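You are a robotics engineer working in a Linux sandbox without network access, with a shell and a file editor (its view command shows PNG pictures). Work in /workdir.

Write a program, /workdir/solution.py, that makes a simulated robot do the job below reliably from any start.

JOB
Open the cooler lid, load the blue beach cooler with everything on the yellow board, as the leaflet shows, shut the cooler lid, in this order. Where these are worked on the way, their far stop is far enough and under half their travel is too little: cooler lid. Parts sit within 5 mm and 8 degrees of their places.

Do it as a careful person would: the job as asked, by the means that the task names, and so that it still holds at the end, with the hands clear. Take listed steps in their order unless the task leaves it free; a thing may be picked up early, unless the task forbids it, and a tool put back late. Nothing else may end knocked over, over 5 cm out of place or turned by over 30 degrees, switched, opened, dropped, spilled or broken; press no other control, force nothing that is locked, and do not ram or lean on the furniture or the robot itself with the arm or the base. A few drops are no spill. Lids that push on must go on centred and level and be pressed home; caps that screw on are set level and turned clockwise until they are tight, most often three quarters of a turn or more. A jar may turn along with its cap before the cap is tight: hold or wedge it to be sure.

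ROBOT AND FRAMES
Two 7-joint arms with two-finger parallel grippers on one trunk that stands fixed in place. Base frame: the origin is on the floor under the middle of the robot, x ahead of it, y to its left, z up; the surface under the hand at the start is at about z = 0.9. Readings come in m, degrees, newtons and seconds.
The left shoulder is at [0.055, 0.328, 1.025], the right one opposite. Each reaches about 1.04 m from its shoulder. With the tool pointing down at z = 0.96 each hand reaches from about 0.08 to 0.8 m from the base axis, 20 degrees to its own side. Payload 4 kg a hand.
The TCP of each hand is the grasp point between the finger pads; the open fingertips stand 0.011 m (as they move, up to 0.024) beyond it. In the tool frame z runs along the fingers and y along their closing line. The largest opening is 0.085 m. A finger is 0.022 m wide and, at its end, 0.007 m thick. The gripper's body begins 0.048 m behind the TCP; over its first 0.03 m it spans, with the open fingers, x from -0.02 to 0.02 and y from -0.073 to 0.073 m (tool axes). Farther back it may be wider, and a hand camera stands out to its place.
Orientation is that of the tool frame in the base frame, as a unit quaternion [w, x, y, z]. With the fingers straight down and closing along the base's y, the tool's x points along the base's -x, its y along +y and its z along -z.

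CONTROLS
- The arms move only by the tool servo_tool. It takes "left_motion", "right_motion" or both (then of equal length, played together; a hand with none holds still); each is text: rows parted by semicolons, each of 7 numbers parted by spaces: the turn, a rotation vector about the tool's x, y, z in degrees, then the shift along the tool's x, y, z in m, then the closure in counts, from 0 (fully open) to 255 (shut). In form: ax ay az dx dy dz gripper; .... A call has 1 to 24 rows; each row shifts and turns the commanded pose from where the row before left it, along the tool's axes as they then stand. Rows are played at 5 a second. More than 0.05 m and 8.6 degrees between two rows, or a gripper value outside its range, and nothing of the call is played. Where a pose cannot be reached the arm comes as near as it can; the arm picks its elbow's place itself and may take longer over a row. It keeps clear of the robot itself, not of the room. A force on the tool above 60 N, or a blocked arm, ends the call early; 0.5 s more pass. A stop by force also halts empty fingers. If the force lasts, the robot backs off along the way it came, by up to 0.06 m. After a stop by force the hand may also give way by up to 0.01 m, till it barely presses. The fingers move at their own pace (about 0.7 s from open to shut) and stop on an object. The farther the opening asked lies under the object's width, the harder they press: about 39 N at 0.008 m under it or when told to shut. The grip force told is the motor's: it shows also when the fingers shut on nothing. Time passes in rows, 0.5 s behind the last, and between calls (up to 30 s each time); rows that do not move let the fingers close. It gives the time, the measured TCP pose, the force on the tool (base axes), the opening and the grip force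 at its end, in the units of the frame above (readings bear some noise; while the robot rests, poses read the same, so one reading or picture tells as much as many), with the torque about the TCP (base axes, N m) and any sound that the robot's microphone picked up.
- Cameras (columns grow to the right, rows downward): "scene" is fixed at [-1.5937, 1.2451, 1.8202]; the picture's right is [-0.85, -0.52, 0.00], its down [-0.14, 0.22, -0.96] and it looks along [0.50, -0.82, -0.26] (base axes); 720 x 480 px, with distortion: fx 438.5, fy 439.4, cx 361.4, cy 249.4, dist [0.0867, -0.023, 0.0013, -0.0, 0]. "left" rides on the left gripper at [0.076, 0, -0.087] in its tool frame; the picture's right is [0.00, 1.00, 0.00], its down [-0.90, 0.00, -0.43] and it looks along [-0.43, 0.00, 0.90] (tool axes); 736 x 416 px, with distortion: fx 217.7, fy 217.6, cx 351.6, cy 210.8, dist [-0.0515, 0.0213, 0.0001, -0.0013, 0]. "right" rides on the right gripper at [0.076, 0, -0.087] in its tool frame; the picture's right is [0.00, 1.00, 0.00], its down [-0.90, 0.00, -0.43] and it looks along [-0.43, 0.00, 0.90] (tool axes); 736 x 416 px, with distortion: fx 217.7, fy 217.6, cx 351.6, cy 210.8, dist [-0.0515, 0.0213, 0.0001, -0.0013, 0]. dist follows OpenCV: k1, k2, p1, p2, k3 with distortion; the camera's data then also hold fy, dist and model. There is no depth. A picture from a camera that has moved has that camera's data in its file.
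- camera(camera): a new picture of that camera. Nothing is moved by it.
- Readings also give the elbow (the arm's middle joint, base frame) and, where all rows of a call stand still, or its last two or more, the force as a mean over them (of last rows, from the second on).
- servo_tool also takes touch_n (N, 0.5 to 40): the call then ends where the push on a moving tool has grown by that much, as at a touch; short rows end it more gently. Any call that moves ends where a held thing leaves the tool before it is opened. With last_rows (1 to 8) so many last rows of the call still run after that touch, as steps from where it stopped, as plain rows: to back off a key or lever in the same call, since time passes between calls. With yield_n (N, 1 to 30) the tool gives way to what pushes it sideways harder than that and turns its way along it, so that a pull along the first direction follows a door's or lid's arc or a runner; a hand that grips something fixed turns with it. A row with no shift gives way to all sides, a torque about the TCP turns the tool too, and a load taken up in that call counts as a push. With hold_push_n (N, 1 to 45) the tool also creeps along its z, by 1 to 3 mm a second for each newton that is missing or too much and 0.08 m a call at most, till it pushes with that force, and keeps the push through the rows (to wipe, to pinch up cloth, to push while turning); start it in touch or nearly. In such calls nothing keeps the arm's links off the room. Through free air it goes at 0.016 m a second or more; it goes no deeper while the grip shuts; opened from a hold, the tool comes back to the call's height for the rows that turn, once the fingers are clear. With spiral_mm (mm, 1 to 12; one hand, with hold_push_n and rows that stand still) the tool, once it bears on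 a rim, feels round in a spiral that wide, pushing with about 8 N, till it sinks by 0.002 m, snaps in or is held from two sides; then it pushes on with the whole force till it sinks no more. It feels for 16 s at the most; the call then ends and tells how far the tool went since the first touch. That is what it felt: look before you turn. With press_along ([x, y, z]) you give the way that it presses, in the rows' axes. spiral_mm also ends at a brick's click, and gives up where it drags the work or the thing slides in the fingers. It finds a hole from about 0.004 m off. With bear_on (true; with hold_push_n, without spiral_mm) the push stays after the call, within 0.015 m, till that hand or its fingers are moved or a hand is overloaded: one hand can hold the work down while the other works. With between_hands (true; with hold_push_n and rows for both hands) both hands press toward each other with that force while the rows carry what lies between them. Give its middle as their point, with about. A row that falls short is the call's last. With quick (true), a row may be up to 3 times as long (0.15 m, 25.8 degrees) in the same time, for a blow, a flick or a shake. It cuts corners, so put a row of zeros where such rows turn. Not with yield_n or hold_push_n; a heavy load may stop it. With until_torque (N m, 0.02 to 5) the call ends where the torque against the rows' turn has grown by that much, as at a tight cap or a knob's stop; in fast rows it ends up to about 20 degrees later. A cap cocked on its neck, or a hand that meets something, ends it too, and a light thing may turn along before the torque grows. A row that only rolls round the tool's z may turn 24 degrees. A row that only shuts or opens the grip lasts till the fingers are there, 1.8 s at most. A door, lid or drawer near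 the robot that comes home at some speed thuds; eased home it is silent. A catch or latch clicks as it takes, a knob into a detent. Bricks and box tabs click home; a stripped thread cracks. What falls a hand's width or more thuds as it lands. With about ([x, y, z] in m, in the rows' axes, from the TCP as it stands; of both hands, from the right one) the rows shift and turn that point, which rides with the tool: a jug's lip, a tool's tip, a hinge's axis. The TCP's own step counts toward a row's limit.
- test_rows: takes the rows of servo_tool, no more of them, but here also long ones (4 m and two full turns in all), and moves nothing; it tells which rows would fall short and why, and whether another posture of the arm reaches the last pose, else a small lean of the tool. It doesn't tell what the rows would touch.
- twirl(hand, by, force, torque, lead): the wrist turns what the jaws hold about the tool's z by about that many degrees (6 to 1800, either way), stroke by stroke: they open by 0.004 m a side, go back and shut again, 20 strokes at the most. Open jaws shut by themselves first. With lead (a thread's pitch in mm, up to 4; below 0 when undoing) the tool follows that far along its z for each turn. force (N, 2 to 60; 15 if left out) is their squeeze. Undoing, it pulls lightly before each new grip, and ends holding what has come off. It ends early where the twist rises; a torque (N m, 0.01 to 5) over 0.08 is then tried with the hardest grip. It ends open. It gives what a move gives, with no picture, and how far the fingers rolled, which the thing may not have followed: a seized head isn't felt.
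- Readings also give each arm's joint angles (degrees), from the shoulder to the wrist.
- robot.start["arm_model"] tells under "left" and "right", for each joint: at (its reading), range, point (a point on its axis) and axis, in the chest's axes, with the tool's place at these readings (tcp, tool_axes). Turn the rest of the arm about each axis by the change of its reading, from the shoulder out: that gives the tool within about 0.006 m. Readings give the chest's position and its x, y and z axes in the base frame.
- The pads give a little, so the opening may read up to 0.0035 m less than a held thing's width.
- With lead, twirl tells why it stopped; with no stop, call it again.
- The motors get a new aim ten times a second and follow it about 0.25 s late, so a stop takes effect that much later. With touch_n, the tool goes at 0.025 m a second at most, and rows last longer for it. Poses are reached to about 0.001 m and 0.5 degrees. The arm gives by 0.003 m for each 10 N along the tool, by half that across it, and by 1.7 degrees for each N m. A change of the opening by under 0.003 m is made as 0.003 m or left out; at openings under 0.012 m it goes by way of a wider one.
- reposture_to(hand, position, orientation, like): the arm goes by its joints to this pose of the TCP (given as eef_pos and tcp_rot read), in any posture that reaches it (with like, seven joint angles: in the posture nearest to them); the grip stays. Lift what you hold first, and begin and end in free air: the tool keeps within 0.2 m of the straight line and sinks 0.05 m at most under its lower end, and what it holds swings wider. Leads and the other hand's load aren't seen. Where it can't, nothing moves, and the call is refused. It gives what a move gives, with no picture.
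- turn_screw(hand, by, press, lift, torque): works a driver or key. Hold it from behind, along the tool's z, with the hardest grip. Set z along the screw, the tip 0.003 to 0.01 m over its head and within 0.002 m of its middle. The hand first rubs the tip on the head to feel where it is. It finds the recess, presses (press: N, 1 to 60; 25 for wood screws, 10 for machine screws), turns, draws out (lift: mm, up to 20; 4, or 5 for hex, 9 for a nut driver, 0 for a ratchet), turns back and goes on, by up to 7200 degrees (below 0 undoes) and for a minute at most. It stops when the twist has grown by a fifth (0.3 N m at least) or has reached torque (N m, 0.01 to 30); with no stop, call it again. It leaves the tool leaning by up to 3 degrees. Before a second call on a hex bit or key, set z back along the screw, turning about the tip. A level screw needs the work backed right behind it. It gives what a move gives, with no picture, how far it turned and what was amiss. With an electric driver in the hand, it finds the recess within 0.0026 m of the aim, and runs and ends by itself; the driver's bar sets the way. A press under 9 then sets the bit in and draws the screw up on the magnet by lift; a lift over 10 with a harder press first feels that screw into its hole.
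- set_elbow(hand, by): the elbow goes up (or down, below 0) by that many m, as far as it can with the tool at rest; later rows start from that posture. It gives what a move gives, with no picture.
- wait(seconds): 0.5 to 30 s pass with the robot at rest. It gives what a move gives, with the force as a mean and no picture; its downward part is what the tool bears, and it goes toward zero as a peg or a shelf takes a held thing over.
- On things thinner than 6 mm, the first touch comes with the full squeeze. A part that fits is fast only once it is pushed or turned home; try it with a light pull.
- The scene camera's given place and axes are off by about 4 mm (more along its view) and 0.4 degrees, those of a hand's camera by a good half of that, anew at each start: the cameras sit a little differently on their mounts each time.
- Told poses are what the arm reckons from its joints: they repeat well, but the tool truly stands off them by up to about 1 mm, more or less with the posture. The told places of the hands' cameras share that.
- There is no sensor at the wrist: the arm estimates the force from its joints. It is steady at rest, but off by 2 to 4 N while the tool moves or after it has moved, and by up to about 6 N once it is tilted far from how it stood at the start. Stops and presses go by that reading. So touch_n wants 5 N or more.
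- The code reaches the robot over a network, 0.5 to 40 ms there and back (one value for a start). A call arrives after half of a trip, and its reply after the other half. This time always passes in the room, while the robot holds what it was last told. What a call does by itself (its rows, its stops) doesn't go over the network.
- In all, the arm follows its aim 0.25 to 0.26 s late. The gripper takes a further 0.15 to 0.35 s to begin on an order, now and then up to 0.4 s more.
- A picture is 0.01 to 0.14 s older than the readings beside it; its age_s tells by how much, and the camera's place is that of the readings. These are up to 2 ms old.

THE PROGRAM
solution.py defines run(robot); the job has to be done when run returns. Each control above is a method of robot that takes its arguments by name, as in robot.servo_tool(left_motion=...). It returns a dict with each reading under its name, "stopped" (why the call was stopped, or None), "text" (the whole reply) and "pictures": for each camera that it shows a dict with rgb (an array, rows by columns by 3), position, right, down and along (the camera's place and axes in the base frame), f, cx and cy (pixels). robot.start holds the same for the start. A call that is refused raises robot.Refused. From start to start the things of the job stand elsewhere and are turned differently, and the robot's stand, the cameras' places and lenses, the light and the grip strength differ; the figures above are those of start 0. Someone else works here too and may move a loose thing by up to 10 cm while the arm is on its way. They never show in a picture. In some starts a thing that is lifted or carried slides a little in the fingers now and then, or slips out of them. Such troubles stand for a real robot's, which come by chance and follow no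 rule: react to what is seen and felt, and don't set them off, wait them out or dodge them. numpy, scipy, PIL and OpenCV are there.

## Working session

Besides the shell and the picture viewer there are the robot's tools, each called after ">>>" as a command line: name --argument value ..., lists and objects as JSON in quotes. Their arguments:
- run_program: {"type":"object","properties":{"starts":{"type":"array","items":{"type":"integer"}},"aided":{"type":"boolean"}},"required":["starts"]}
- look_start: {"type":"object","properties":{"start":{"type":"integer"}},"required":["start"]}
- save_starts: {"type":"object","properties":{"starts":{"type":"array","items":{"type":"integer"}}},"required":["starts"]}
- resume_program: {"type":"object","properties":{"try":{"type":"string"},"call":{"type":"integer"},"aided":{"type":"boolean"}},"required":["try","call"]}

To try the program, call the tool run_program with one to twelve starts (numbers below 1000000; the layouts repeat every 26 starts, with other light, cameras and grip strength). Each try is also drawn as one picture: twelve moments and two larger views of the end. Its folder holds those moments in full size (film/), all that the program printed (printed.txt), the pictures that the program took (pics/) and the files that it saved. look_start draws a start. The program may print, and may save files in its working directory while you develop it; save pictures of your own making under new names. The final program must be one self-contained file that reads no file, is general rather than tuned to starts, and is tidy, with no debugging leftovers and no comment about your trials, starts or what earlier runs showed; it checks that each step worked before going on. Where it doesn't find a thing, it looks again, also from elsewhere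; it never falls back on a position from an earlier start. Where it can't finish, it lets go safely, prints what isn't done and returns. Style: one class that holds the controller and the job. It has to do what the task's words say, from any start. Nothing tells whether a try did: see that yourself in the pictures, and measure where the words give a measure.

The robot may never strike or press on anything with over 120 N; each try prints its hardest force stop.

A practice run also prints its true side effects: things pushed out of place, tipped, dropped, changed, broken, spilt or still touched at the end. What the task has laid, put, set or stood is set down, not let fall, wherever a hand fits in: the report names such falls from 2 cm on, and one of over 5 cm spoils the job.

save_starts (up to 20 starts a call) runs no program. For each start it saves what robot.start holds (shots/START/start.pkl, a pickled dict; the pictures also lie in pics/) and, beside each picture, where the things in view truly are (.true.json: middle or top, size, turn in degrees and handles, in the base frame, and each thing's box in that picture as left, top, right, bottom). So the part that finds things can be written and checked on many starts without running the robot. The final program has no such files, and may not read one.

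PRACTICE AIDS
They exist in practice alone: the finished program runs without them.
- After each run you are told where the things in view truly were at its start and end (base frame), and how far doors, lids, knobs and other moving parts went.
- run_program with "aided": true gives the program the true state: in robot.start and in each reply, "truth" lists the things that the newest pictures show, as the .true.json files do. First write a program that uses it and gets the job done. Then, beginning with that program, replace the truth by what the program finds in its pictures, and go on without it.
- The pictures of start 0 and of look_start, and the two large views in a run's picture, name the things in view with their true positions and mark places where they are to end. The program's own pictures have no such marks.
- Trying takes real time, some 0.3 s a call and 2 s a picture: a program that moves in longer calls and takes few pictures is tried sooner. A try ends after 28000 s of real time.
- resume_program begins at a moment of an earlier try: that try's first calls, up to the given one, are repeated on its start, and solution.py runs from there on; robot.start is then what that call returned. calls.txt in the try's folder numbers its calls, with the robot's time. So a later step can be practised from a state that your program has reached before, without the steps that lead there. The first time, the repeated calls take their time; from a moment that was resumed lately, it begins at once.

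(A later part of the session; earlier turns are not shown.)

```bash
cd /workdir; ls; wc -l src/*; cat build.py
```

```text
build.py
dev
dev2
dev3
pics
runs
shots
solution.py
src
src_old
start0
tools_m.py
v
  225 src/eye.py
  187 src/find.py
   87 src/geo.py
  717 src/job.py
  124 src/shapes.py
 1340 total
import sys
src=''.join(open(f'/workdir/src/{n}.py').read() for n in ('geo','eye','shapes','find','job'))
if len(sys.argv)>1:
    a=open('/workdir/dev3/aid.py').read(); aid=a[a.index('NAMES ='):a.index('def true_pose')]
    src+=open('/workdir/dev3/spy.py').read().replace('_AID',aid)
    for extra in sys.argv[2:]: src+=open(extra).read()
compile(src,'solution.py','exec')
open('/workdir/solution.py','w').write(src); print(len(src.split('\n')),'lines')
```

```bash
cd /workdir; cat src/geo.py src/eye.py src/shapes.py
```

```text
from contextlib import suppress
from dataclasses import dataclass
from itertools import product

import cv2
import numpy as np
from scipy.spatial.transform import Rotation

COUNTER = 0.900
BOARD = COUNTER + 0.012
RIM = COUNTER + 0.165
FLOOR = COUNTER + 0.018
OPENING = 0.0852


def shift(x=0.0, y=0.0, z=0.0):
    pose = np.eye(4)
    pose[:3, 3] = x, y, z
    return pose


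def turn(axis, degrees):
    pose = np.eye(4)
    pose[:3, :3] = Rotation.from_euler(axis, degrees, degrees=True).as_matrix()
    return pose


def nudge(change):
    """The pose of a shift (m) and a rotation vector (radians), given as six numbers."""
    pose = shift(*change[:3])
    pose[:3, :3] = Rotation.from_rotvec(change[3:]).as_matrix()
    return pose


def offset(pose):
    return np.r_[pose[:3, 3], Rotation.from_matrix(pose[:3, :3]).as_rotvec()]


def tool(yaw=0.0, pitch=0.0, spin=0.0):
    """Fingers down with the camera ahead, then pitched up, turned to a heading and spun about the fingers."""
    return turn("z", yaw) @ turn("y", -pitch) @ turn("x", 180) @ turn("z", spin)


def place(pose, points):
    return np.asarray(points) @ pose[:3, :3].T + pose[:3, 3]


def inv(pose):
    return np.linalg.inv(pose)


def heading(pose):
    return np.degrees(np.arctan2(pose[1, 0], pose[0, 0]))


def wrap(angle, period=360.0):
    return (angle + period / 2) % period - period / 2


def gap(a, b):
    change = offset(inv(a) @ b)
    return np.linalg.norm(change[:3]), np.degrees(np.linalg.norm(change[3:]))


def blend(a, b, share):
    return a @ nudge(share * offset(inv(a) @ b))


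def at_height(pose, z):
    return shift(z=z - pose[2, 3]) @ pose


def plumbed(pose):
    """The tool's pose, turned the short way until the fingers point down and a little ahead."""
    fingers, wanted = pose[:3, 2], tool(0, 15)[:3, 2]
    turned = pose.copy()
    turned[:3, :3] = Rotation.from_rotvec(unit(np.cross(fingers, wanted)) * np.arccos(min(fingers @ wanted, 1))).as_matrix() @ pose[:3, :3]
    return turned


def unit(vectors):
    return vectors / (np.linalg.norm(vectors, axis=-1, keepdims=True) + 1e-12)


def fingertip(width):
    """How far the fingertips stand beyond the grasp point at this opening."""
    return 0.011 + 0.93 * (np.sqrt(0.05715 ** 2 - (0.0376 - (OPENING - width) / 2) ** 2) - 0.043)


CAMERA = shift(0.0757, 0, -0.0875) @ turn("y", -25.5) @ turn("z", 90)
# Ranges of hue and of saturation.
TINTS = {"red": (-25, 18, 0.45, 1), "orange": (12, 37, 0.35, 1), "yellow": (37, 62, 0.45, 1), "green": (66, 160, 0.35, 1),
         "blue": (195, 260, 0.3, 1), "grey": (0, 360, 0, 0.42)}


class Shape:
    """A rigid thing made of convex prisms: their edges are looked for, their faces hide what lies behind."""

    def __init__(self):
        self.ends, self.sides = np.zeros((0, 2, 3)), np.zeros((0, 2, 3))
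        self.sharp, self.owner, self.solids = np.zeros(0, bool), np.zeros(0, int), []

    def edges(self, a, b, one, other, sharp, owner=-1):
        a, b, one, other = np.broadcast_arrays(a, b, one, other)
        self.ends = np.concatenate([self.ends, np.stack([a, b], 1)])
        self.sides = np.concatenate([self.sides, np.stack([one, other], 1)])
        self.sharp = np.r_[self.sharp, np.broadcast_to(sharp, len(a))]
        self.owner = np.r_[self.owner, np.full(len(a), owner)]
        return self

    def drawn(self, outline, z, frame=np.eye(4)):
        ring = place(frame, np.c_[outline, np.full(len(outline), z)])
        return self.edges(ring, np.roll(ring, -1, 0), frame[:3, 2], frame[:3, 2], True)

    def prism(self, outline, low, high, frame=np.eye(4), seen=True, hides=True):
        bottom, top = (place(frame, np.c_[outline, np.full(len(outline), z)]) for z in (low, high))
        up = frame[:3, 2]
        walls = unit(np.cross(np.roll(top, -1, 0) - top, up))
        owner = len(self.solids) if hides else -1
        if seen:
            self.edges(top, np.roll(top, -1, 0), walls, up, True, owner)
            self.edges(bottom, np.roll(bottom, -1, 0), walls, -up, True, owner)
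            before = np.roll(walls, 1, 0)
            self.edges(bottom, top, walls, before, (walls * before).sum(1) < 0.5, owner)
        if hides:
            normals = np.r_[walls, [up, -up]]
            self.solids.append((normals, (normals * np.r_[top, top[:1], bottom[:1]]).sum(1) + 0.0002))
        return self

    def box(self, x, y, z, **options):
        return self.prism([(x[0], y[0]), (x[1], y[0]), (x[1], y[1]), (x[0], y[1])], *z, **options)

    def covers(self, eye, points, owners=None):
        """Which points lie behind or inside a solid, seen from the eye (all in the shape's frame)."""
        hidden = np.zeros(len(points), bool)
        for index, (normals, levels) in enumerate(self.solids):
            height = points @ normals.T - levels
            climb = normals @ eye - levels - height
            with np.errstate(divide="ignore", invalid="ignore"):
                cut = -height / climb
            enter = np.where(climb < 0, cut, 0).max(1, initial=0)
            leave = np.where(climb >= 0, cut, 1).min(1, initial=1)
            hidden |= (enter < leave) & (owners != index)
        return hidden

    def outline(self, eye, pitch):
        """Points along the edges that show from the eye, their directions, and the outward side of silhouettes."""
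        facing = (self.sides * (eye - self.ends[:, :1])).sum(2) > 0
        rim = facing[:, 0] != facing[:, 1]
        chosen = np.flatnonzero(rim | (self.sharp & facing[:, 0]))
        a, b = self.ends[chosen, 0], self.ends[chosen, 1]
        rays = a - eye
        extent = np.cumsum(np.linalg.norm(np.cross(b - a, unit(rays)), axis=1) / np.linalg.norm((a + b) / 2 - eye, axis=1))
        marks = np.arange(pitch / 2, extent[-1], pitch) if len(extent) else np.zeros(0)
        edge = np.searchsorted(extent, marks)
        start = np.r_[0, extent][edge]
        points = a[edge] + (b - a)[edge] * ((marks - start) / (extent[edge] - start))[:, None]
        keep = ~self.covers(eye, points, self.owner[chosen][edge])
        outward = self.sides[chosen].sum(1) * rim[chosen, None]
        return points[keep], unit(b - a)[edge[keep]], outward[edge[keep]]


def circle(radius, x=0.0, y=0.0, count=24):
    angles = np.arange(count) * 2 * np.pi / count
    return np.c_[x + radius * np.cos(angles), y + radius * np.sin(angles)]


def rounded(x, y, radius):
    quarter = circle(radius, x - radius, y - radius, 16)[:5]
    return np.concatenate([quarter, quarter[::-1] * [-1, 1], -quarter, quarter[::-1] * [1, -1]])


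class View:
    """A picture of a hand's camera, with the means to compare shapes with it."""

    def __init__(self, picture, mount, opening):
        self.pose = shift(*picture["position"])
        axes = np.array([picture["right"], picture["down"], picture["along"]]).T
        self.pose[:3, :3] = Rotation.from_matrix(axes).as_matrix()
        self.tool = self.pose @ inv(CAMERA)
        self.pose = self.pose @ mount
        self.focal = np.array([picture["f"], picture.get("fy", picture["f"])])
        self.centre = np.array([picture["cx"], picture["cy"]])
        self.lens = np.array(picture.get("dist", np.zeros(5)), float)
        self.rgb = cv2.GaussianBlur(picture["rgb"].astype(np.float32), (0, 0), 0.6)
        self.hsv, self.tints = cv2.cvtColor(self.rgb, cv2.COLOR_RGB2HSV), {}
        dx, dy = (cv2.Sobel(self.rgb, cv2.CV_32F, *order, scale=1 / 8) for order in ((1, 0), (0, 1)))
        xx, yy, xy = (dx * dx).mean(2), (dy * dy).mean(2), (dx * dy).mean(2)
        energy = xx + yy
        self.grain = np.dstack([xx - yy, 2 * xy]) / (0.5 * (energy + cv2.dilate(energy, np.ones((3, 3)))) + 6)[..., None]
        self.free = np.ones(energy.shape, np.float32)
        self.free[[0, 1, -2, -1]] = self.free[:, [0, 1, -2, -1]] = 0
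        if opening is not None:
            share = np.clip(opening / OPENING, 0, 1)
            half = share * FINGERS[0] + (1 - share) * FINGERS[1]
            outline = self.project(place(self.tool, np.r_[half, half[::-1] * [1, -1, 1]]))
            cv2.fillPoly(self.free, [outline.round().astype(np.int32)], 0)
            self.free = cv2.erode(self.free, np.ones((7, 7)))

    def project(self, points):
        local = (points - self.pose[:3, 3]) @ self.pose[:3, :3]
        depth = np.maximum(local[..., 2], 1e-3)
        x, y = np.clip(local[..., 0] / depth, -3, 3), np.clip(local[..., 1] / depth, -3, 3)
        k1, k2, p1, p2, k3 = self.lens
        r = x * x + y * y
        gain = 1 + r * (k1 + r * (k2 + r * k3))
        bent = x * gain + 2 * p1 * x * y + p2 * (r + 2 * x * x), y * gain + p1 * (r + 2 * y * y) + 2 * p2 * x * y
        return np.stack(bent, -1) * self.focal + self.centre

    def read(self, image, pixels):
        grid = pixels.astype(np.float32).reshape(-1, pixels.shape[-2], 2)
        values = cv2.remap(image, grid, None, cv2.INTER_LINEAR)
        return values.reshape(pixels.shape[:-1] + image.shape[2:])

    def tint(self, colour):
        """Where the picture has this colour."""
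        if colour not in self.tints:
            first, last, least, most = TINTS[colour]
            hue, saturation, value = cv2.split(self.hsv)
            inside = ((hue - first) % 360 < last - first) & (least <= saturation) & (saturation <= most) & (value > 12)
            self.tints[colour] = inside * self.free
        return self.tints[colour]

    def normals(self, points, along):
        ahead = unit(self.project(points + 0.0005 * along) - self.project(points))
        return ahead[:, ::-1] * [1, -1]

    def outline(self, shape, pose, pitch, others=()):
        """The shape's edge points that this picture can show, in the base frame, and their normals in the picture."""
        eye = self.pose[:3, 3]
        points, along, outward = shape.outline(place(inv(pose), eye), pitch / self.focal[0])
        points, along, outward = place(pose, points), along @ pose[:3, :3].T, outward @ pose[:3, :3].T
        keep = self.read(self.free, self.project(points)) > 0.9 if len(points) else np.zeros(0, bool)
        for other, where in others:
            keep &= ~other.covers(place(inv(where), eye), place(inv(where), points))
        return points[keep], self.normals(points[keep], along[keep])

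    def nearest_edges(self, pixels, normals, reach):
        """How far along each normal the nearest good edge of that direction lies, and how good it is."""
        steps = np.arange(-reach - 1, reach + 1.01, 0.5)
        lines = pixels[:, None] + steps[:, None] * normals[:, None]
        aside = normals[:, None, ::-1] * [1, -1]
        profile = sum(self.read(self.rgb, lines + k * aside) for k in (-1, 0, 1)) / 3
        slope = np.linalg.norm(profile[:, 2:] - profile[:, :-2], axis=2)
        before, here, after = slope[:, :-2], slope[:, 1:-1], slope[:, 2:]
        doubled = np.c_[normals[:, 0] ** 2 - normals[:, 1] ** 2, 2 * normals[:, 0] * normals[:, 1]]
        agreement = (self.read(self.grain, lines[:, 2:-2]) * doubled[:, None]).sum(2)
        quality = np.where((here >= before) & (here > after), np.clip(agreement, 0, 1), 0)
        merit = quality * here ** 0.3 * np.exp(-(steps[2:-2] / reach) ** 2)
        rows, best = np.arange(len(pixels)), merit.argmax(1)
        a, b, c = before[rows, best], here[rows, best], after[rows, best]
        fraction = np.clip(0.25 * (a - c) / np.minimum(a - 2 * b + c, -1e-6), -0.25, 0.25)
        return steps[2:-2][best] + fraction, quality[rows, best]


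def lattice(x=0.0, y=0.0, z=0.0, step=0.002):
    axes = [np.arange(-int(half / step), int(half / step) + 1) * step for half in (x, y, z)]
    return np.stack(np.meshgrid(*axes), -1).reshape(-1, 3)


def search(views, shape, poses, shifts, others=(), pitch=5, blur=1.0, toll=0.0):
    """For each pose, the shift (base axes) at which the pictures' edges run most like the shape's; best first.

    The toll is what each metre of shift takes off the score."""
    fields = [cv2.GaussianBlur(view.grain * view.free[..., None], (0, 0), blur) for view in views]
    found = []
    for pose in poses:
        total, count = np.zeros(len(shifts)), 12
        for view, field in zip(views, fields):
            points, normals = view.outline(shape, pose, pitch, others)
            if len(points):
                doubled = np.c_[normals[:, 0] ** 2 - normals[:, 1] ** 2, 2 * normals[:, 0] * normals[:, 1]]
                pixels = view.project((points + shifts[:, None]).astype(np.float32))
                total += (view.read(field, pixels) * doubled).sum((1, 2))
                count += len(points)
        scores = total / count - toll * np.linalg.norm(shifts, axis=1)
        found.append((scores.max(), shift(*shifts[scores.argmax()]) @ pose))
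    return sorted(found, key=lambda item: -item[0])


def fit(views, shape, guess, spread, others=(), reaches=(3, 2, 1.5, 1.5), about=(0, 0, 0)):
    """Draws a shape onto the pictures' edges. The spread (mm and degrees, own axes) says how far it may go.

    Gives the pose and the share of the shape's visible edges that the pictures bear out."""
    scale, pivot = np.asarray(spread) * np.repeat([0.001, np.pi / 180], 3), shift(*about)
    change, support = np.zeros(6), 0.0

    def posed(amounts):
        return guess @ pivot @ nudge(amounts * scale) @ inv(pivot)

    for reach in reaches:
        pose = posed(change)
        slopes, misses, qualities = [], [], []
        for view in views:
            points, normals = view.outline(shape, pose, 2.5, others)
            if len(points):
                pixels, local = view.project(points), place(inv(pose), points)
                moved = [view.project(place(posed(change + 1e-3 * axis), local)) for axis in np.eye(6)]
                slopes.append(((np.array(moved) - pixels) * normals).sum(2).T / 1e-3)
                miss, quality = view.nearest_edges(pixels, normals, reach)
                misses.append(miss)
                qualities.append(quality)
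        if sum(map(len, misses)) < 12:
            return guess, 0.0
        slopes, misses, qualities = map(np.concatenate, (slopes, misses, qualities))
        step = np.zeros(6)
        for width in (reach, reach / 2, reach / 3, reach / 3):
            weights = qualities / (1 + ((misses - slopes @ step) / width) ** 2) ** 2
            step = np.linalg.solve(slopes.T * weights @ slopes + np.eye(6), slopes.T @ (weights * misses) - change)
        change += step
        support = np.mean(np.minimum(qualities / 0.5, 1) / (1 + (misses - slopes @ step) ** 4))
    return posed(change), support


# Straight outlines of one open finger and of the palm, in the tool frame (two ends each).
FINGER_EDGES = np.array([
    (11.0, 49.4, 7.2, 11.0, 44.0, 7.1), (8.0, 42.1, 8.8, -8.0, 43.7, 12.5), (-11.0, 43.1, 5.4, -11.0, 43.0, -25.5),
    (11.0, 44.5, 2.9, 11.0, 44.5, -25.1), (11.0, 49.8, -5.4, 11.0, 49.7, -25.5), (11.0, 49.3, -26.9, 11.0, 45.7, -26.8),
    (16.0, 31.4, -47.6, 16.0, 21.8, -58.9), (12.8, 70.9, -63.2, 12.8, 73.6, -42.4), (9.5, 15.8, -48.7, 9.5, 9.1, -48.7),
    (9.1, 7.2, -48.7, 9.1, 1.5, -50.3), (6.6, 68.8, -33.6, 6.6, 63.4, -31.7),
]) / 1000
# What one half of the gripper covers in the picture, open and shut.
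FINGERS = np.array([
    [(11, 0, -48), (11, 26, -48), (-11, 43, -27), (-11, 43, 12), (11, 42, 10), (11, 56, 8), (13, 76, -34), (13, 76, -75)],
    [(11, 0, -48), (11, 0, -30), (-11, 0, -14), (-11, 0, 23), (11, 0, 21), (11, 14, 20), (13, 35, -21), (13, 68, -75)],
]) / 1000
ON_EDGE = turn("x", 90)
WALLS = (0.169, 0.191, 0.238, 0.272, 0.318, 0.352)  # of the holders, to either side of the board's middle


def finger_shape():
    ends = np.r_[FINGER_EDGES, FINGER_EDGES * [1, -1, 1, 1, -1, 1]]
    return Shape().edges(ends[:, :3], ends[:, 3:], [1, 0, 0], [1, 0, 0], True)


def lid_shape():
    shape = Shape().prism(rounded(0.1055, 0.144, 0.027), RIM + 0.005, RIM + 0.0223)
    return shape.box((-0.1237, -0.1), (-0.04, 0.04), (RIM + 0.0108, RIM + 0.0155))


def cooler_shape(shut):
    if shut:
        return lid_shape().prism(rounded(0.104, 0.144, 0.025), RIM - 0.036, RIM)
    shape = Shape().prism(rounded(0.104, 0.144, 0.025), RIM - 0.036, RIM, hides=False).drawn(rounded(0.0856, 0.125, 0.014), RIM)
    for side in (1, -1):
        shape.box(sorted((0.0865 * side, 0.103 * side)), (-0.13, 0.13), (COUNTER, RIM - 0.001), seen=False)
        shape.box((-0.09, 0.09), sorted((0.126 * side, 0.143 * side)), (COUNTER, RIM - 0.001), seen=False)
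    return shape


def board_shape():
    shape = Shape().prism(rounded(0.105, 0.46, 0.013), COUNTER, BOARD)
    for side in (1, -1):
        for y in WALLS:
            shape.box((-0.05, 0.05), (y * side - 0.0023, y * side + 0.0023), (BOARD, BOARD + 0.0325))
        shape.prism(circle(0.0085, 0, 0.41 * side, 12), BOARD, BOARD + 0.032)
    return shape


def insert_shape():
    shape = Shape().prism(rounded(0.0835, 0.1232, 0.0135), 0, 0.016).box((-0.0153, 0.0153), (-0.005, 0.005), (0.02, 0.122))
    for side in (1, -1):
        shape.box(sorted((0.0593 * side, 0.0633 * side)), (-0.122, 0.122), (0.016, 0.055))
        for y, half in ((0.0156, 0.0013), (0.0561, 0.0037), (0.0977, 0.0015), (0.1207, 0.0014)):
            shape.box((-0.0593, 0.0593), (y * side - half, y * side + half), (0.016, 0.055))
        shape.prism(circle(0.0089, 0.048 * side, 0, 12), 0.02, 0.096).drawn(circle(0.004, 0.048 * side, 0, 12), 0.096)
    return shape


def stone_shape():
    shape = Shape().box((-0.0553, 0.0553), (-0.0067, 0.0067), (0, 0.0773))
    return shape.box((-0.0148, 0.0148), (-0.0065, 0.0065), (0.0773, 0.105))


def pack_shape():
    angles = np.linspace(-1.0, np.pi + 1.0, 28)
    return Shape().prism(np.c_[0.0574 * np.cos(angles), 0.0487 + 0.0574 * np.sin(angles)], -0.0126, 0.0126, ON_EDGE)


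def thermometer_shape():
    return Shape().prism(circle(0.0156), 0, 0.014).prism(circle(0.0028, count=12), -0.0432, 0)


def marker_shape():
    return Shape().box((-0.0055, 0.0055), (-0.0147, 0.0147), (0.0004, 0.0275)).prism(circle(0.0028, count=12), -0.0432, 0)


@dataclass
class Part:
    shape: Shape
    colour: str
    spots: np.ndarray  # points that show that colour from above
    seat: np.ndarray  # its place in the insert
    hold: np.ndarray  # the tool's pose in its frame as it is loaded
    width: float  # between the fingers
    holders: tuple = ()  # where along the board it may stand
    head: float = 0.0  # a pin's length above its stem


def stone(side):
    spots = [(x, 0, 0.105 if abs(x) < 0.015 else 0.078) for x in (-0.045, -0.03, -0.008, 0.008, 0.03, 0.045)]
    hold = shift(z=0.089) @ tool(90 * side, 28) @ shift(z=-fingertip(0.03))
    return Part(stone_shape(), "grey", spots, shift(0, 0.1095 * side, 0.02), hold, 0.031, (0.18 * side, -0.18 * side))


def pack(colour, y):
    spots = place(ON_EDGE, np.c_[circle(0.057, 0, 0.0487, 36)[5:14], np.zeros(9)])
    hold = shift(z=0.0485) @ tool(0, 24) @ shift(z=-0.036 - fingertip(0.026))
    return Part(pack_shape(), colour, spots, shift(0, y, 0.02), hold, 0.026, (-0.335, -0.255, 0.255, 0.335))


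def pin(shape, colour, tube, head, width, grasp):
    spots = [(0, y, head * share) for y in (-0.01, 0, 0.01) for share in (0.3, 0.8)]
    hold = shift(*grasp) @ tool(0, 24, 180) @ shift(z=-fingertip(width))
    return Part(shape, colour, spots, shift(tube, 0, 0.099), hold, width, head=head)


# The leaflet's parts in the order of loading. A part's frame is under its foot, a pin's under its head.
PARTS = {
    "insert": Part(insert_shape(), "grey", [(x, 0, 0.122) for x in (-0.01, 0, 0.01)], np.eye(4),
                   shift(z=0.1) @ tool(0, 22) @ shift(z=0.004 - fingertip(0.01)), 0.01),
    "left stone": stone(1),
    "right stone": stone(-1),
    "yellow pack": pack("yellow", 0.0785),
    "blue pack": pack("blue", 0.0355),
    "green pack": pack("green", -0.0785),
    "red pack": pack("red", -0.0355),
    "thermometer": pin(thermometer_shape(), "grey", 0.048, 0.014, 0.032, (0.002, 0, 0.004)),
    "marker": pin(marker_shape(), "orange", -0.048, 0.028, 0.030, (-0.0057, 0, 0.008)),
}
OPEN_COOLER, SHUT_COOLER, LID, TRAY = cooler_shape(False), cooler_shape(True), lid_shape(), board_shape()
COOLER_BULK = Shape().box((-0.105, 0.105), (-0.145, 0.145), (COUNTER, RIM)).box((-0.145, 0), (-0.165, 0.165), (0.97, 1.03))
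INSERT_BULK = Shape().box((-0.088, 0.088), (-0.128, 0.128), (0, 0.058))
HINGE = shift(0.107, 0, RIM + 0.001)
NEEDLE = 53  # the needle's heading on the upright dial, as the leaflet shows it
DIAL_HOLD = shift(0.008, 0, 0.011) @ tool(0, 24) @ shift(z=-fingertip(0.031))
```

```bash
cd /workdir; cat src/find.py
```

```text
def camera_mount(picture):
    """How the camera really sits on its hand, from where the open fingers show in the picture."""
    view, fingers = View(picture, np.eye(4), None), finger_shape()
    guess = search([view], fingers, [view.tool], lattice(0.006, 0.006, 0.011, 0.001), blur=1.5)[0][1]
    pose, support = fit([view], fingers, guess, (4, 4, 6, 0.4, 0.4, 0.4), reaches=(4, 3, 2, 1.5, 1.5))
    return inv(CAMERA) @ inv(pose) @ view.tool @ CAMERA, support


def turns(axis, angles):
    return [turn(axis, angle) for angle in angles]


def seek(view, shape, frame, x, y, attitudes, step, spread, others=(), about=(0, 0, 0), count=2, keep=None):
    """The best matches of a shape within x and y of a level frame, as poses with their support."""
    xs, ys = (np.linspace(-half, half, 2 * int(np.ceil(half / 12 / step)) + 1)[1::2] for half in (x, y))
    poses = [frame @ shift(a, b) @ attitude for a in xs for b in ys for attitude in attitudes]
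    shifts = lattice(x / len(xs) + step / 2, y / len(ys) + step / 2, 0, step) @ frame[:3, :3].T
    found = search([view], shape, poses, shifts, others, pitch=4 if step < 0.003 else 8, blur=max(1.0, step / 0.0025))
    kept = [pose for _, pose in found if keep is None or keep(pose)]
    fits = [fit([view], shape, pose, spread, others, about=about) for pose in kept[:count]]
    return sorted(fits, key=lambda item: -item[1])


def shade(view, part, pose, colour=None):
    """How much of the part's top has its colour, or the given one."""
    return view.read(view.tint(colour or part.colour), view.project(place(pose, part.spots))).mean()


def find_cooler(view, near, shut, x, y):
    shape = SHUT_COOLER if shut else OPEN_COOLER
    yaws, step = ((-3, 0, 3), 0.002) if x < 0.05 else (range(-24, 25, 6), 0.005)
    return seek(view, shape, at_height(near, 0), x, y, turns("z", yaws), step, (4, 4, 1.5, 0, 0, 2), count=3)[0]


def find_lid(view, cooler):
    """How many degrees the lid stands open."""
    poses = [cooler @ HINGE @ turn("y", angle) @ inv(HINGE) for angle in range(0, 114, 2)]
    return gap(cooler, search([view], LID, poses, lattice(0.002, 0.002, 0.002), blur=1.5)[0][1])[1]


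def find_standing(view, part, board, frame, x, y, attitudes, step, count=2, least=0.57):
    """A part that stands or leans on the board near the frame, or None."""
    spread = (3, 2, 0.7, 1, 0.3, 1) if part.holders and attitudes[0][2, 2] > 0.999 else (3, 3, 2, 2, 2, 2)
    fits = seek(view, part.shape, frame, x, y, attitudes, step, spread, [(TRAY, board)], (0, 0, 0.05), count,
                lambda pose: shade(view, part, pose) > 0.5)
    return next((pose for pose, support in fits if support > least and shade(view, part, pose) > 0.65), None)


def overshoot(view, pose):
    """How much longer a pin's stem looks in the picture than it should at this pose."""
    grid = np.stack(np.meshgrid(0, [-0.0045, -0.0013, 0.0013, 0.0045], -np.arange(0.028, 0.06, 0.0003), indexing="ij"), -1)[0]
    rgb = np.log(view.read(view.rgb, view.project(place(pose, grid))) + 12)
    contrast = np.linalg.norm(rgb[::2] - rgb[1::2], axis=2).sum(0)
    return -grid[0, np.cumsum(contrast - 0.4 * np.median(contrast[:45])).argmax(), 2] - 0.0454


def find_held(view, part, guess):
    """The pose of a part that may have slid or swivelled between the pads, and its support."""
    swivels = np.arange(-15, 16, 1.5) if part.head else (0,)
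    poses = [view.tool @ turn("y", angle) @ inv(view.tool) @ guess for angle in swivels]
    found = search([view], part.shape, poses, lattice(0.009, 0, 0.012, 0.001) @ view.tool[:3, :3].T, pitch=3, blur=0.8, toll=10)
    if part.head:
        fits = [fit([view], part.shape, pose, (1.5, 0.4, 1.5, 0.4, 0.05, 0.4), about=(0, 0, 0.007)) for _, pose in found]
        return max(fits, key=lambda item: item[1] - 100 * abs(overshoot(view, item[0])))
    closing = np.abs(guess[:3, :3].T @ view.tool[:3, 1])
    spread = np.r_[1.5 - 1.1 * closing, 0.4 + 2 * closing]
    return fit([view], part.shape, found[0][1], spread, about=place(inv(guess), view.tool[:3, 3]))


def find_dial(view, seat):
    """The seated thermometer's pose, the heading of its red needle there in degrees, and the support."""
    part = PARTS["thermometer"]
    pose, support = seek(view, part.shape, seat, 0.005, 0.005, [np.eye(4)], 0.001, (2, 2, 1, 1, 1, 0), about=(0, 0, part.head))[0]

    def face(points):
        return np.log(view.read(view.rgb, view.project(place(pose, np.insert(points, 2, part.head, 2)))) + 12)

    centres = lattice(0.003, 0.003, 0, 0.00025)[:, None, :2]
    hub = centres[(face(centres + circle(0.003)) - face(centres + circle(0.0006)))[..., 0].mean(1).argmax()]
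    rays = face(hub + circle(1.0, count=360)[:, None] * np.arange(0.003, 0.009, 0.0005)[:, None])
    redness = np.convolve(np.tile((rays[..., 0] - rays[..., 1]).mean(1), 3), np.hanning(31), "same")
    return pose, redness[360:720].argmax(), support


def find_board(view, near):
    """The board, as the rectangle of its size that holds the most yellow."""
    yellow, step, found = view.tint("yellow"), 0.004, []
    grid = np.stack(np.meshgrid(np.arange(-0.26, 0.26, step), np.arange(-0.7, 0.7, step), BOARD), -1)[:, :, 0]
    for yaw in range(-20, 21):
        frame = near @ turn("z", yaw)
        share = cv2.blur(view.read(yellow, view.project(place(frame, grid))), (53, 231), borderType=cv2.BORDER_CONSTANT)
        x, y, _ = grid[share > share.max() - 0.002].mean(0)
        found.append((share.max(), frame @ shift(x, y)))
    share, guess = max(found, key=lambda item: item[0])
    pose, support = fit([view], TRAY, guess, (5, 5, 0, 0, 0, 1), reaches=(4, 3, 2, 1.5, 1.5))
    return pose, min(support, 2 * share)


def ground(board, points):
    x, y, _ = place(inv(board), points).T
    return np.where((abs(x) < 0.105) & (abs(y) < 0.46), BOARD, COUNTER)


def rested(board, shape, pose):
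    """The pose lowered or raised until the shape touches the board or the counter."""
    points = place(pose, np.linspace(shape.ends[:, 0], shape.ends[:, 1], 9).reshape(-1, 3))
    return shift(z=(ground(board, points) - points[:, 2]).max()) @ pose


def spot_pins(view, name, board, x, y):
    """Likely places of a pin in a patch of the board's frame, best first: a head with a thin grey ridge running from it."""
    step, middle = 0.0015, PARTS[name].head / 2
    spans = [np.arange(low - 0.06, high + 0.06, step) for low, high in (x, y)]
    grid = np.stack(np.meshgrid(*spans, BOARD + 0.01), -1)[:, :, 0]
    pixels = view.project(place(board, grid))
    rgb, free, orange = (view.read(image, pixels) for image in (view.rgb, view.free, view.tint("orange")))
    grey = np.clip((0.6 - cv2.cvtColor(rgb, cv2.COLOR_RGB2HSV)[..., 1]) / 0.2, 0, 1) * free
    sharp = np.log(rgb + 12) @ np.array([[1, 0, 0], [-1, -1, 0.5], [0, 1, 0]], np.float32)
    soft = cv2.GaussianBlur(sharp, (0, 0), 1.5)
    inside = np.clip(np.minimum(0.105 - abs(grid[..., 0]), 0.46 - abs(grid[..., 1])) / 0.006, 0, 1).astype(np.float32)

    def at(image, away):
        return cv2.warpAffine(image, np.c_[np.eye(2), -away / step], image.shape[1::-1], borderMode=cv2.BORDER_REPLICATE)

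    def ridge(image, away):
        strength = np.maximum(((image - at(image, away)) * (image - at(image, -away))).sum(2), 0)
        return grey * strength / (strength + 0.04)

    blob, allowed = cv2.blur(orange, (13, 13)), 1
    if name == "thermometer":
        allowed = cv2.dilate(blob, np.ones((25, 25))) < 0.45
        yellow, known = (sum(at(image * inside, away) for away in circle(0.025, count=16)) for image in (1 - grey, free))
        blob = cv2.blur(grey * inside, (9, 9)) * np.minimum(yellow / np.maximum(known, 6), 1) ** 3
    scores = []
    for along in circle(1.0, count=48):
        across = along[::-1] * [1, -1]
        line = ridge(sharp, 0.007 * across)
        stem = sum(at(line, (middle + far) * along) for far in (0.009, 0.016, 0.023, 0.03, 0.037)) / 5
        stem = np.maximum(stem - 0.5 * at(line, (middle + 0.057) * along), 0)
        scores.append(blob * (0.4 + 0.6 * stem))
        if name == "thermometer":
            slab = ridge(soft, 0.017 * along)
            disc = (at(slab, 0.009 * across) + at(slab, -0.009 * across) + ridge(soft, 0.023 * across)) / 3
            scores[-1] = np.maximum(scores[-1], stem * disc * (0.7 + 0.3 * cv2.dilate(inside, np.ones((21, 21)))))
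    best, way = allowed * np.sqrt(np.max(scores, 0)), np.argmax(scores, 0) * 7.5
    peaks = (best == cv2.dilate(best, np.ones((21, 21)))) & (best > 0.35)
    peaks &= (abs(grid[..., :2] - [np.mean(x), np.mean(y)]) < [np.ptp(x) / 2, np.ptp(y) / 2]).all(2)
    found = [(score, board @ shift(*point) @ turn("z", yaw + 180) @ turn("y", 90) @ shift(z=-middle))
             for score, point, yaw in zip(best[peaks], grid[peaks], way[peaks])]
    return sorted(found, key=lambda item: -item[0])


def fit_pin(views, name, board, guess, others=()):
    """The pose of a pin whose head is near the guess's, out of the ways in which it can lie or stand."""
    part, middle = PARTS[name], PARTS[name].head / 2
    head = shift(*place(guess, [0, 0, middle]))
    rolls = (0, 90) if name == "marker" else (0,)
    x, y, _ = np.abs(place(inv(board), head[:3, 3]))
    hooked = [(0, 0.032), (34, 0.007), (71, 0.027), (90, 0.032)] if x < 0.07 and 0.14 < y < 0.38 else []
    families = [(lift, [turn("z", yaw) @ turn("y", 90 + tilt) @ turn("z", roll) for yaw in range(0, 360, 6)])
                for tilt, lift in [(0, 0), (-17, 0), (-32, 0), (20, 0), *hooked] for roll in rolls]
    families.append((0, [turn("z", spin) @ turn("y", 180) for spin in range(0, 180, 15 if name == "marker" else 180)]))
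    body, yellow = np.r_[part.spots, lattice(z=0.015, step=0.005) - [0, 0, 0.024]], views[-1].tint("yellow")
    fits = []
    for rank, (lift, attitudes) in enumerate(families):
        poses = [shift(z=lift) @ rested(board, part.shape, head @ attitude @ shift(z=-middle)) for attitude in attitudes]
        spread = (0.4, 2, 2, 4, 0.7, 0) if rank == 0 else (1, 2, 2, 4, 3, 6 * (name == "marker"))
        for score, pose in search(views, part.shape, poses, lattice(0.012, 0.012, 0, 0.0015), others, pitch=3, blur=0.7)[:2]:
            pose, support = fit(views, part.shape, pose, spread, others, about=(0, 0, middle))
            bare = views[-1].read(yellow, views[-1].project(place(pose, body))).mean()
            orange = shade(views[-1], part, pose, "orange")
            support *= min(1, 0.4 + 1.5 * (orange if name == "marker" else 0.8 - orange))
            likely = 0.08 * pose[:3, 2] @ guess[:3, 2] + 0.03 * (rank == 0)
            fits.append((support + score - 0.3 * bare + likely, pose, support))
    return max(fits, key=lambda item: item[0])[1:]


def find_pins(view, name, board, others, x, y, guesses=()):
    """What looks like the pin in a patch of the board's frame, clear of the other things: merit, support and pose of each."""
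    spots = spot_pins(view, name, board, x, y)
    for other, where in others:
        eye = place(inv(where), view.pose[:3, 3])
        spots = [spot for spot in spots if not other.covers(eye, place(inv(where) @ spot[1], [[0, 0, 0]]))[0]]
    fits = [(score, *fit_pin([view], name, board, guess)) for score, guess in spots[:3] + [(0.45, guess) for guess in guesses]]
    return [(2 * score + support, support, pose) for score, pose, support in fits]
```

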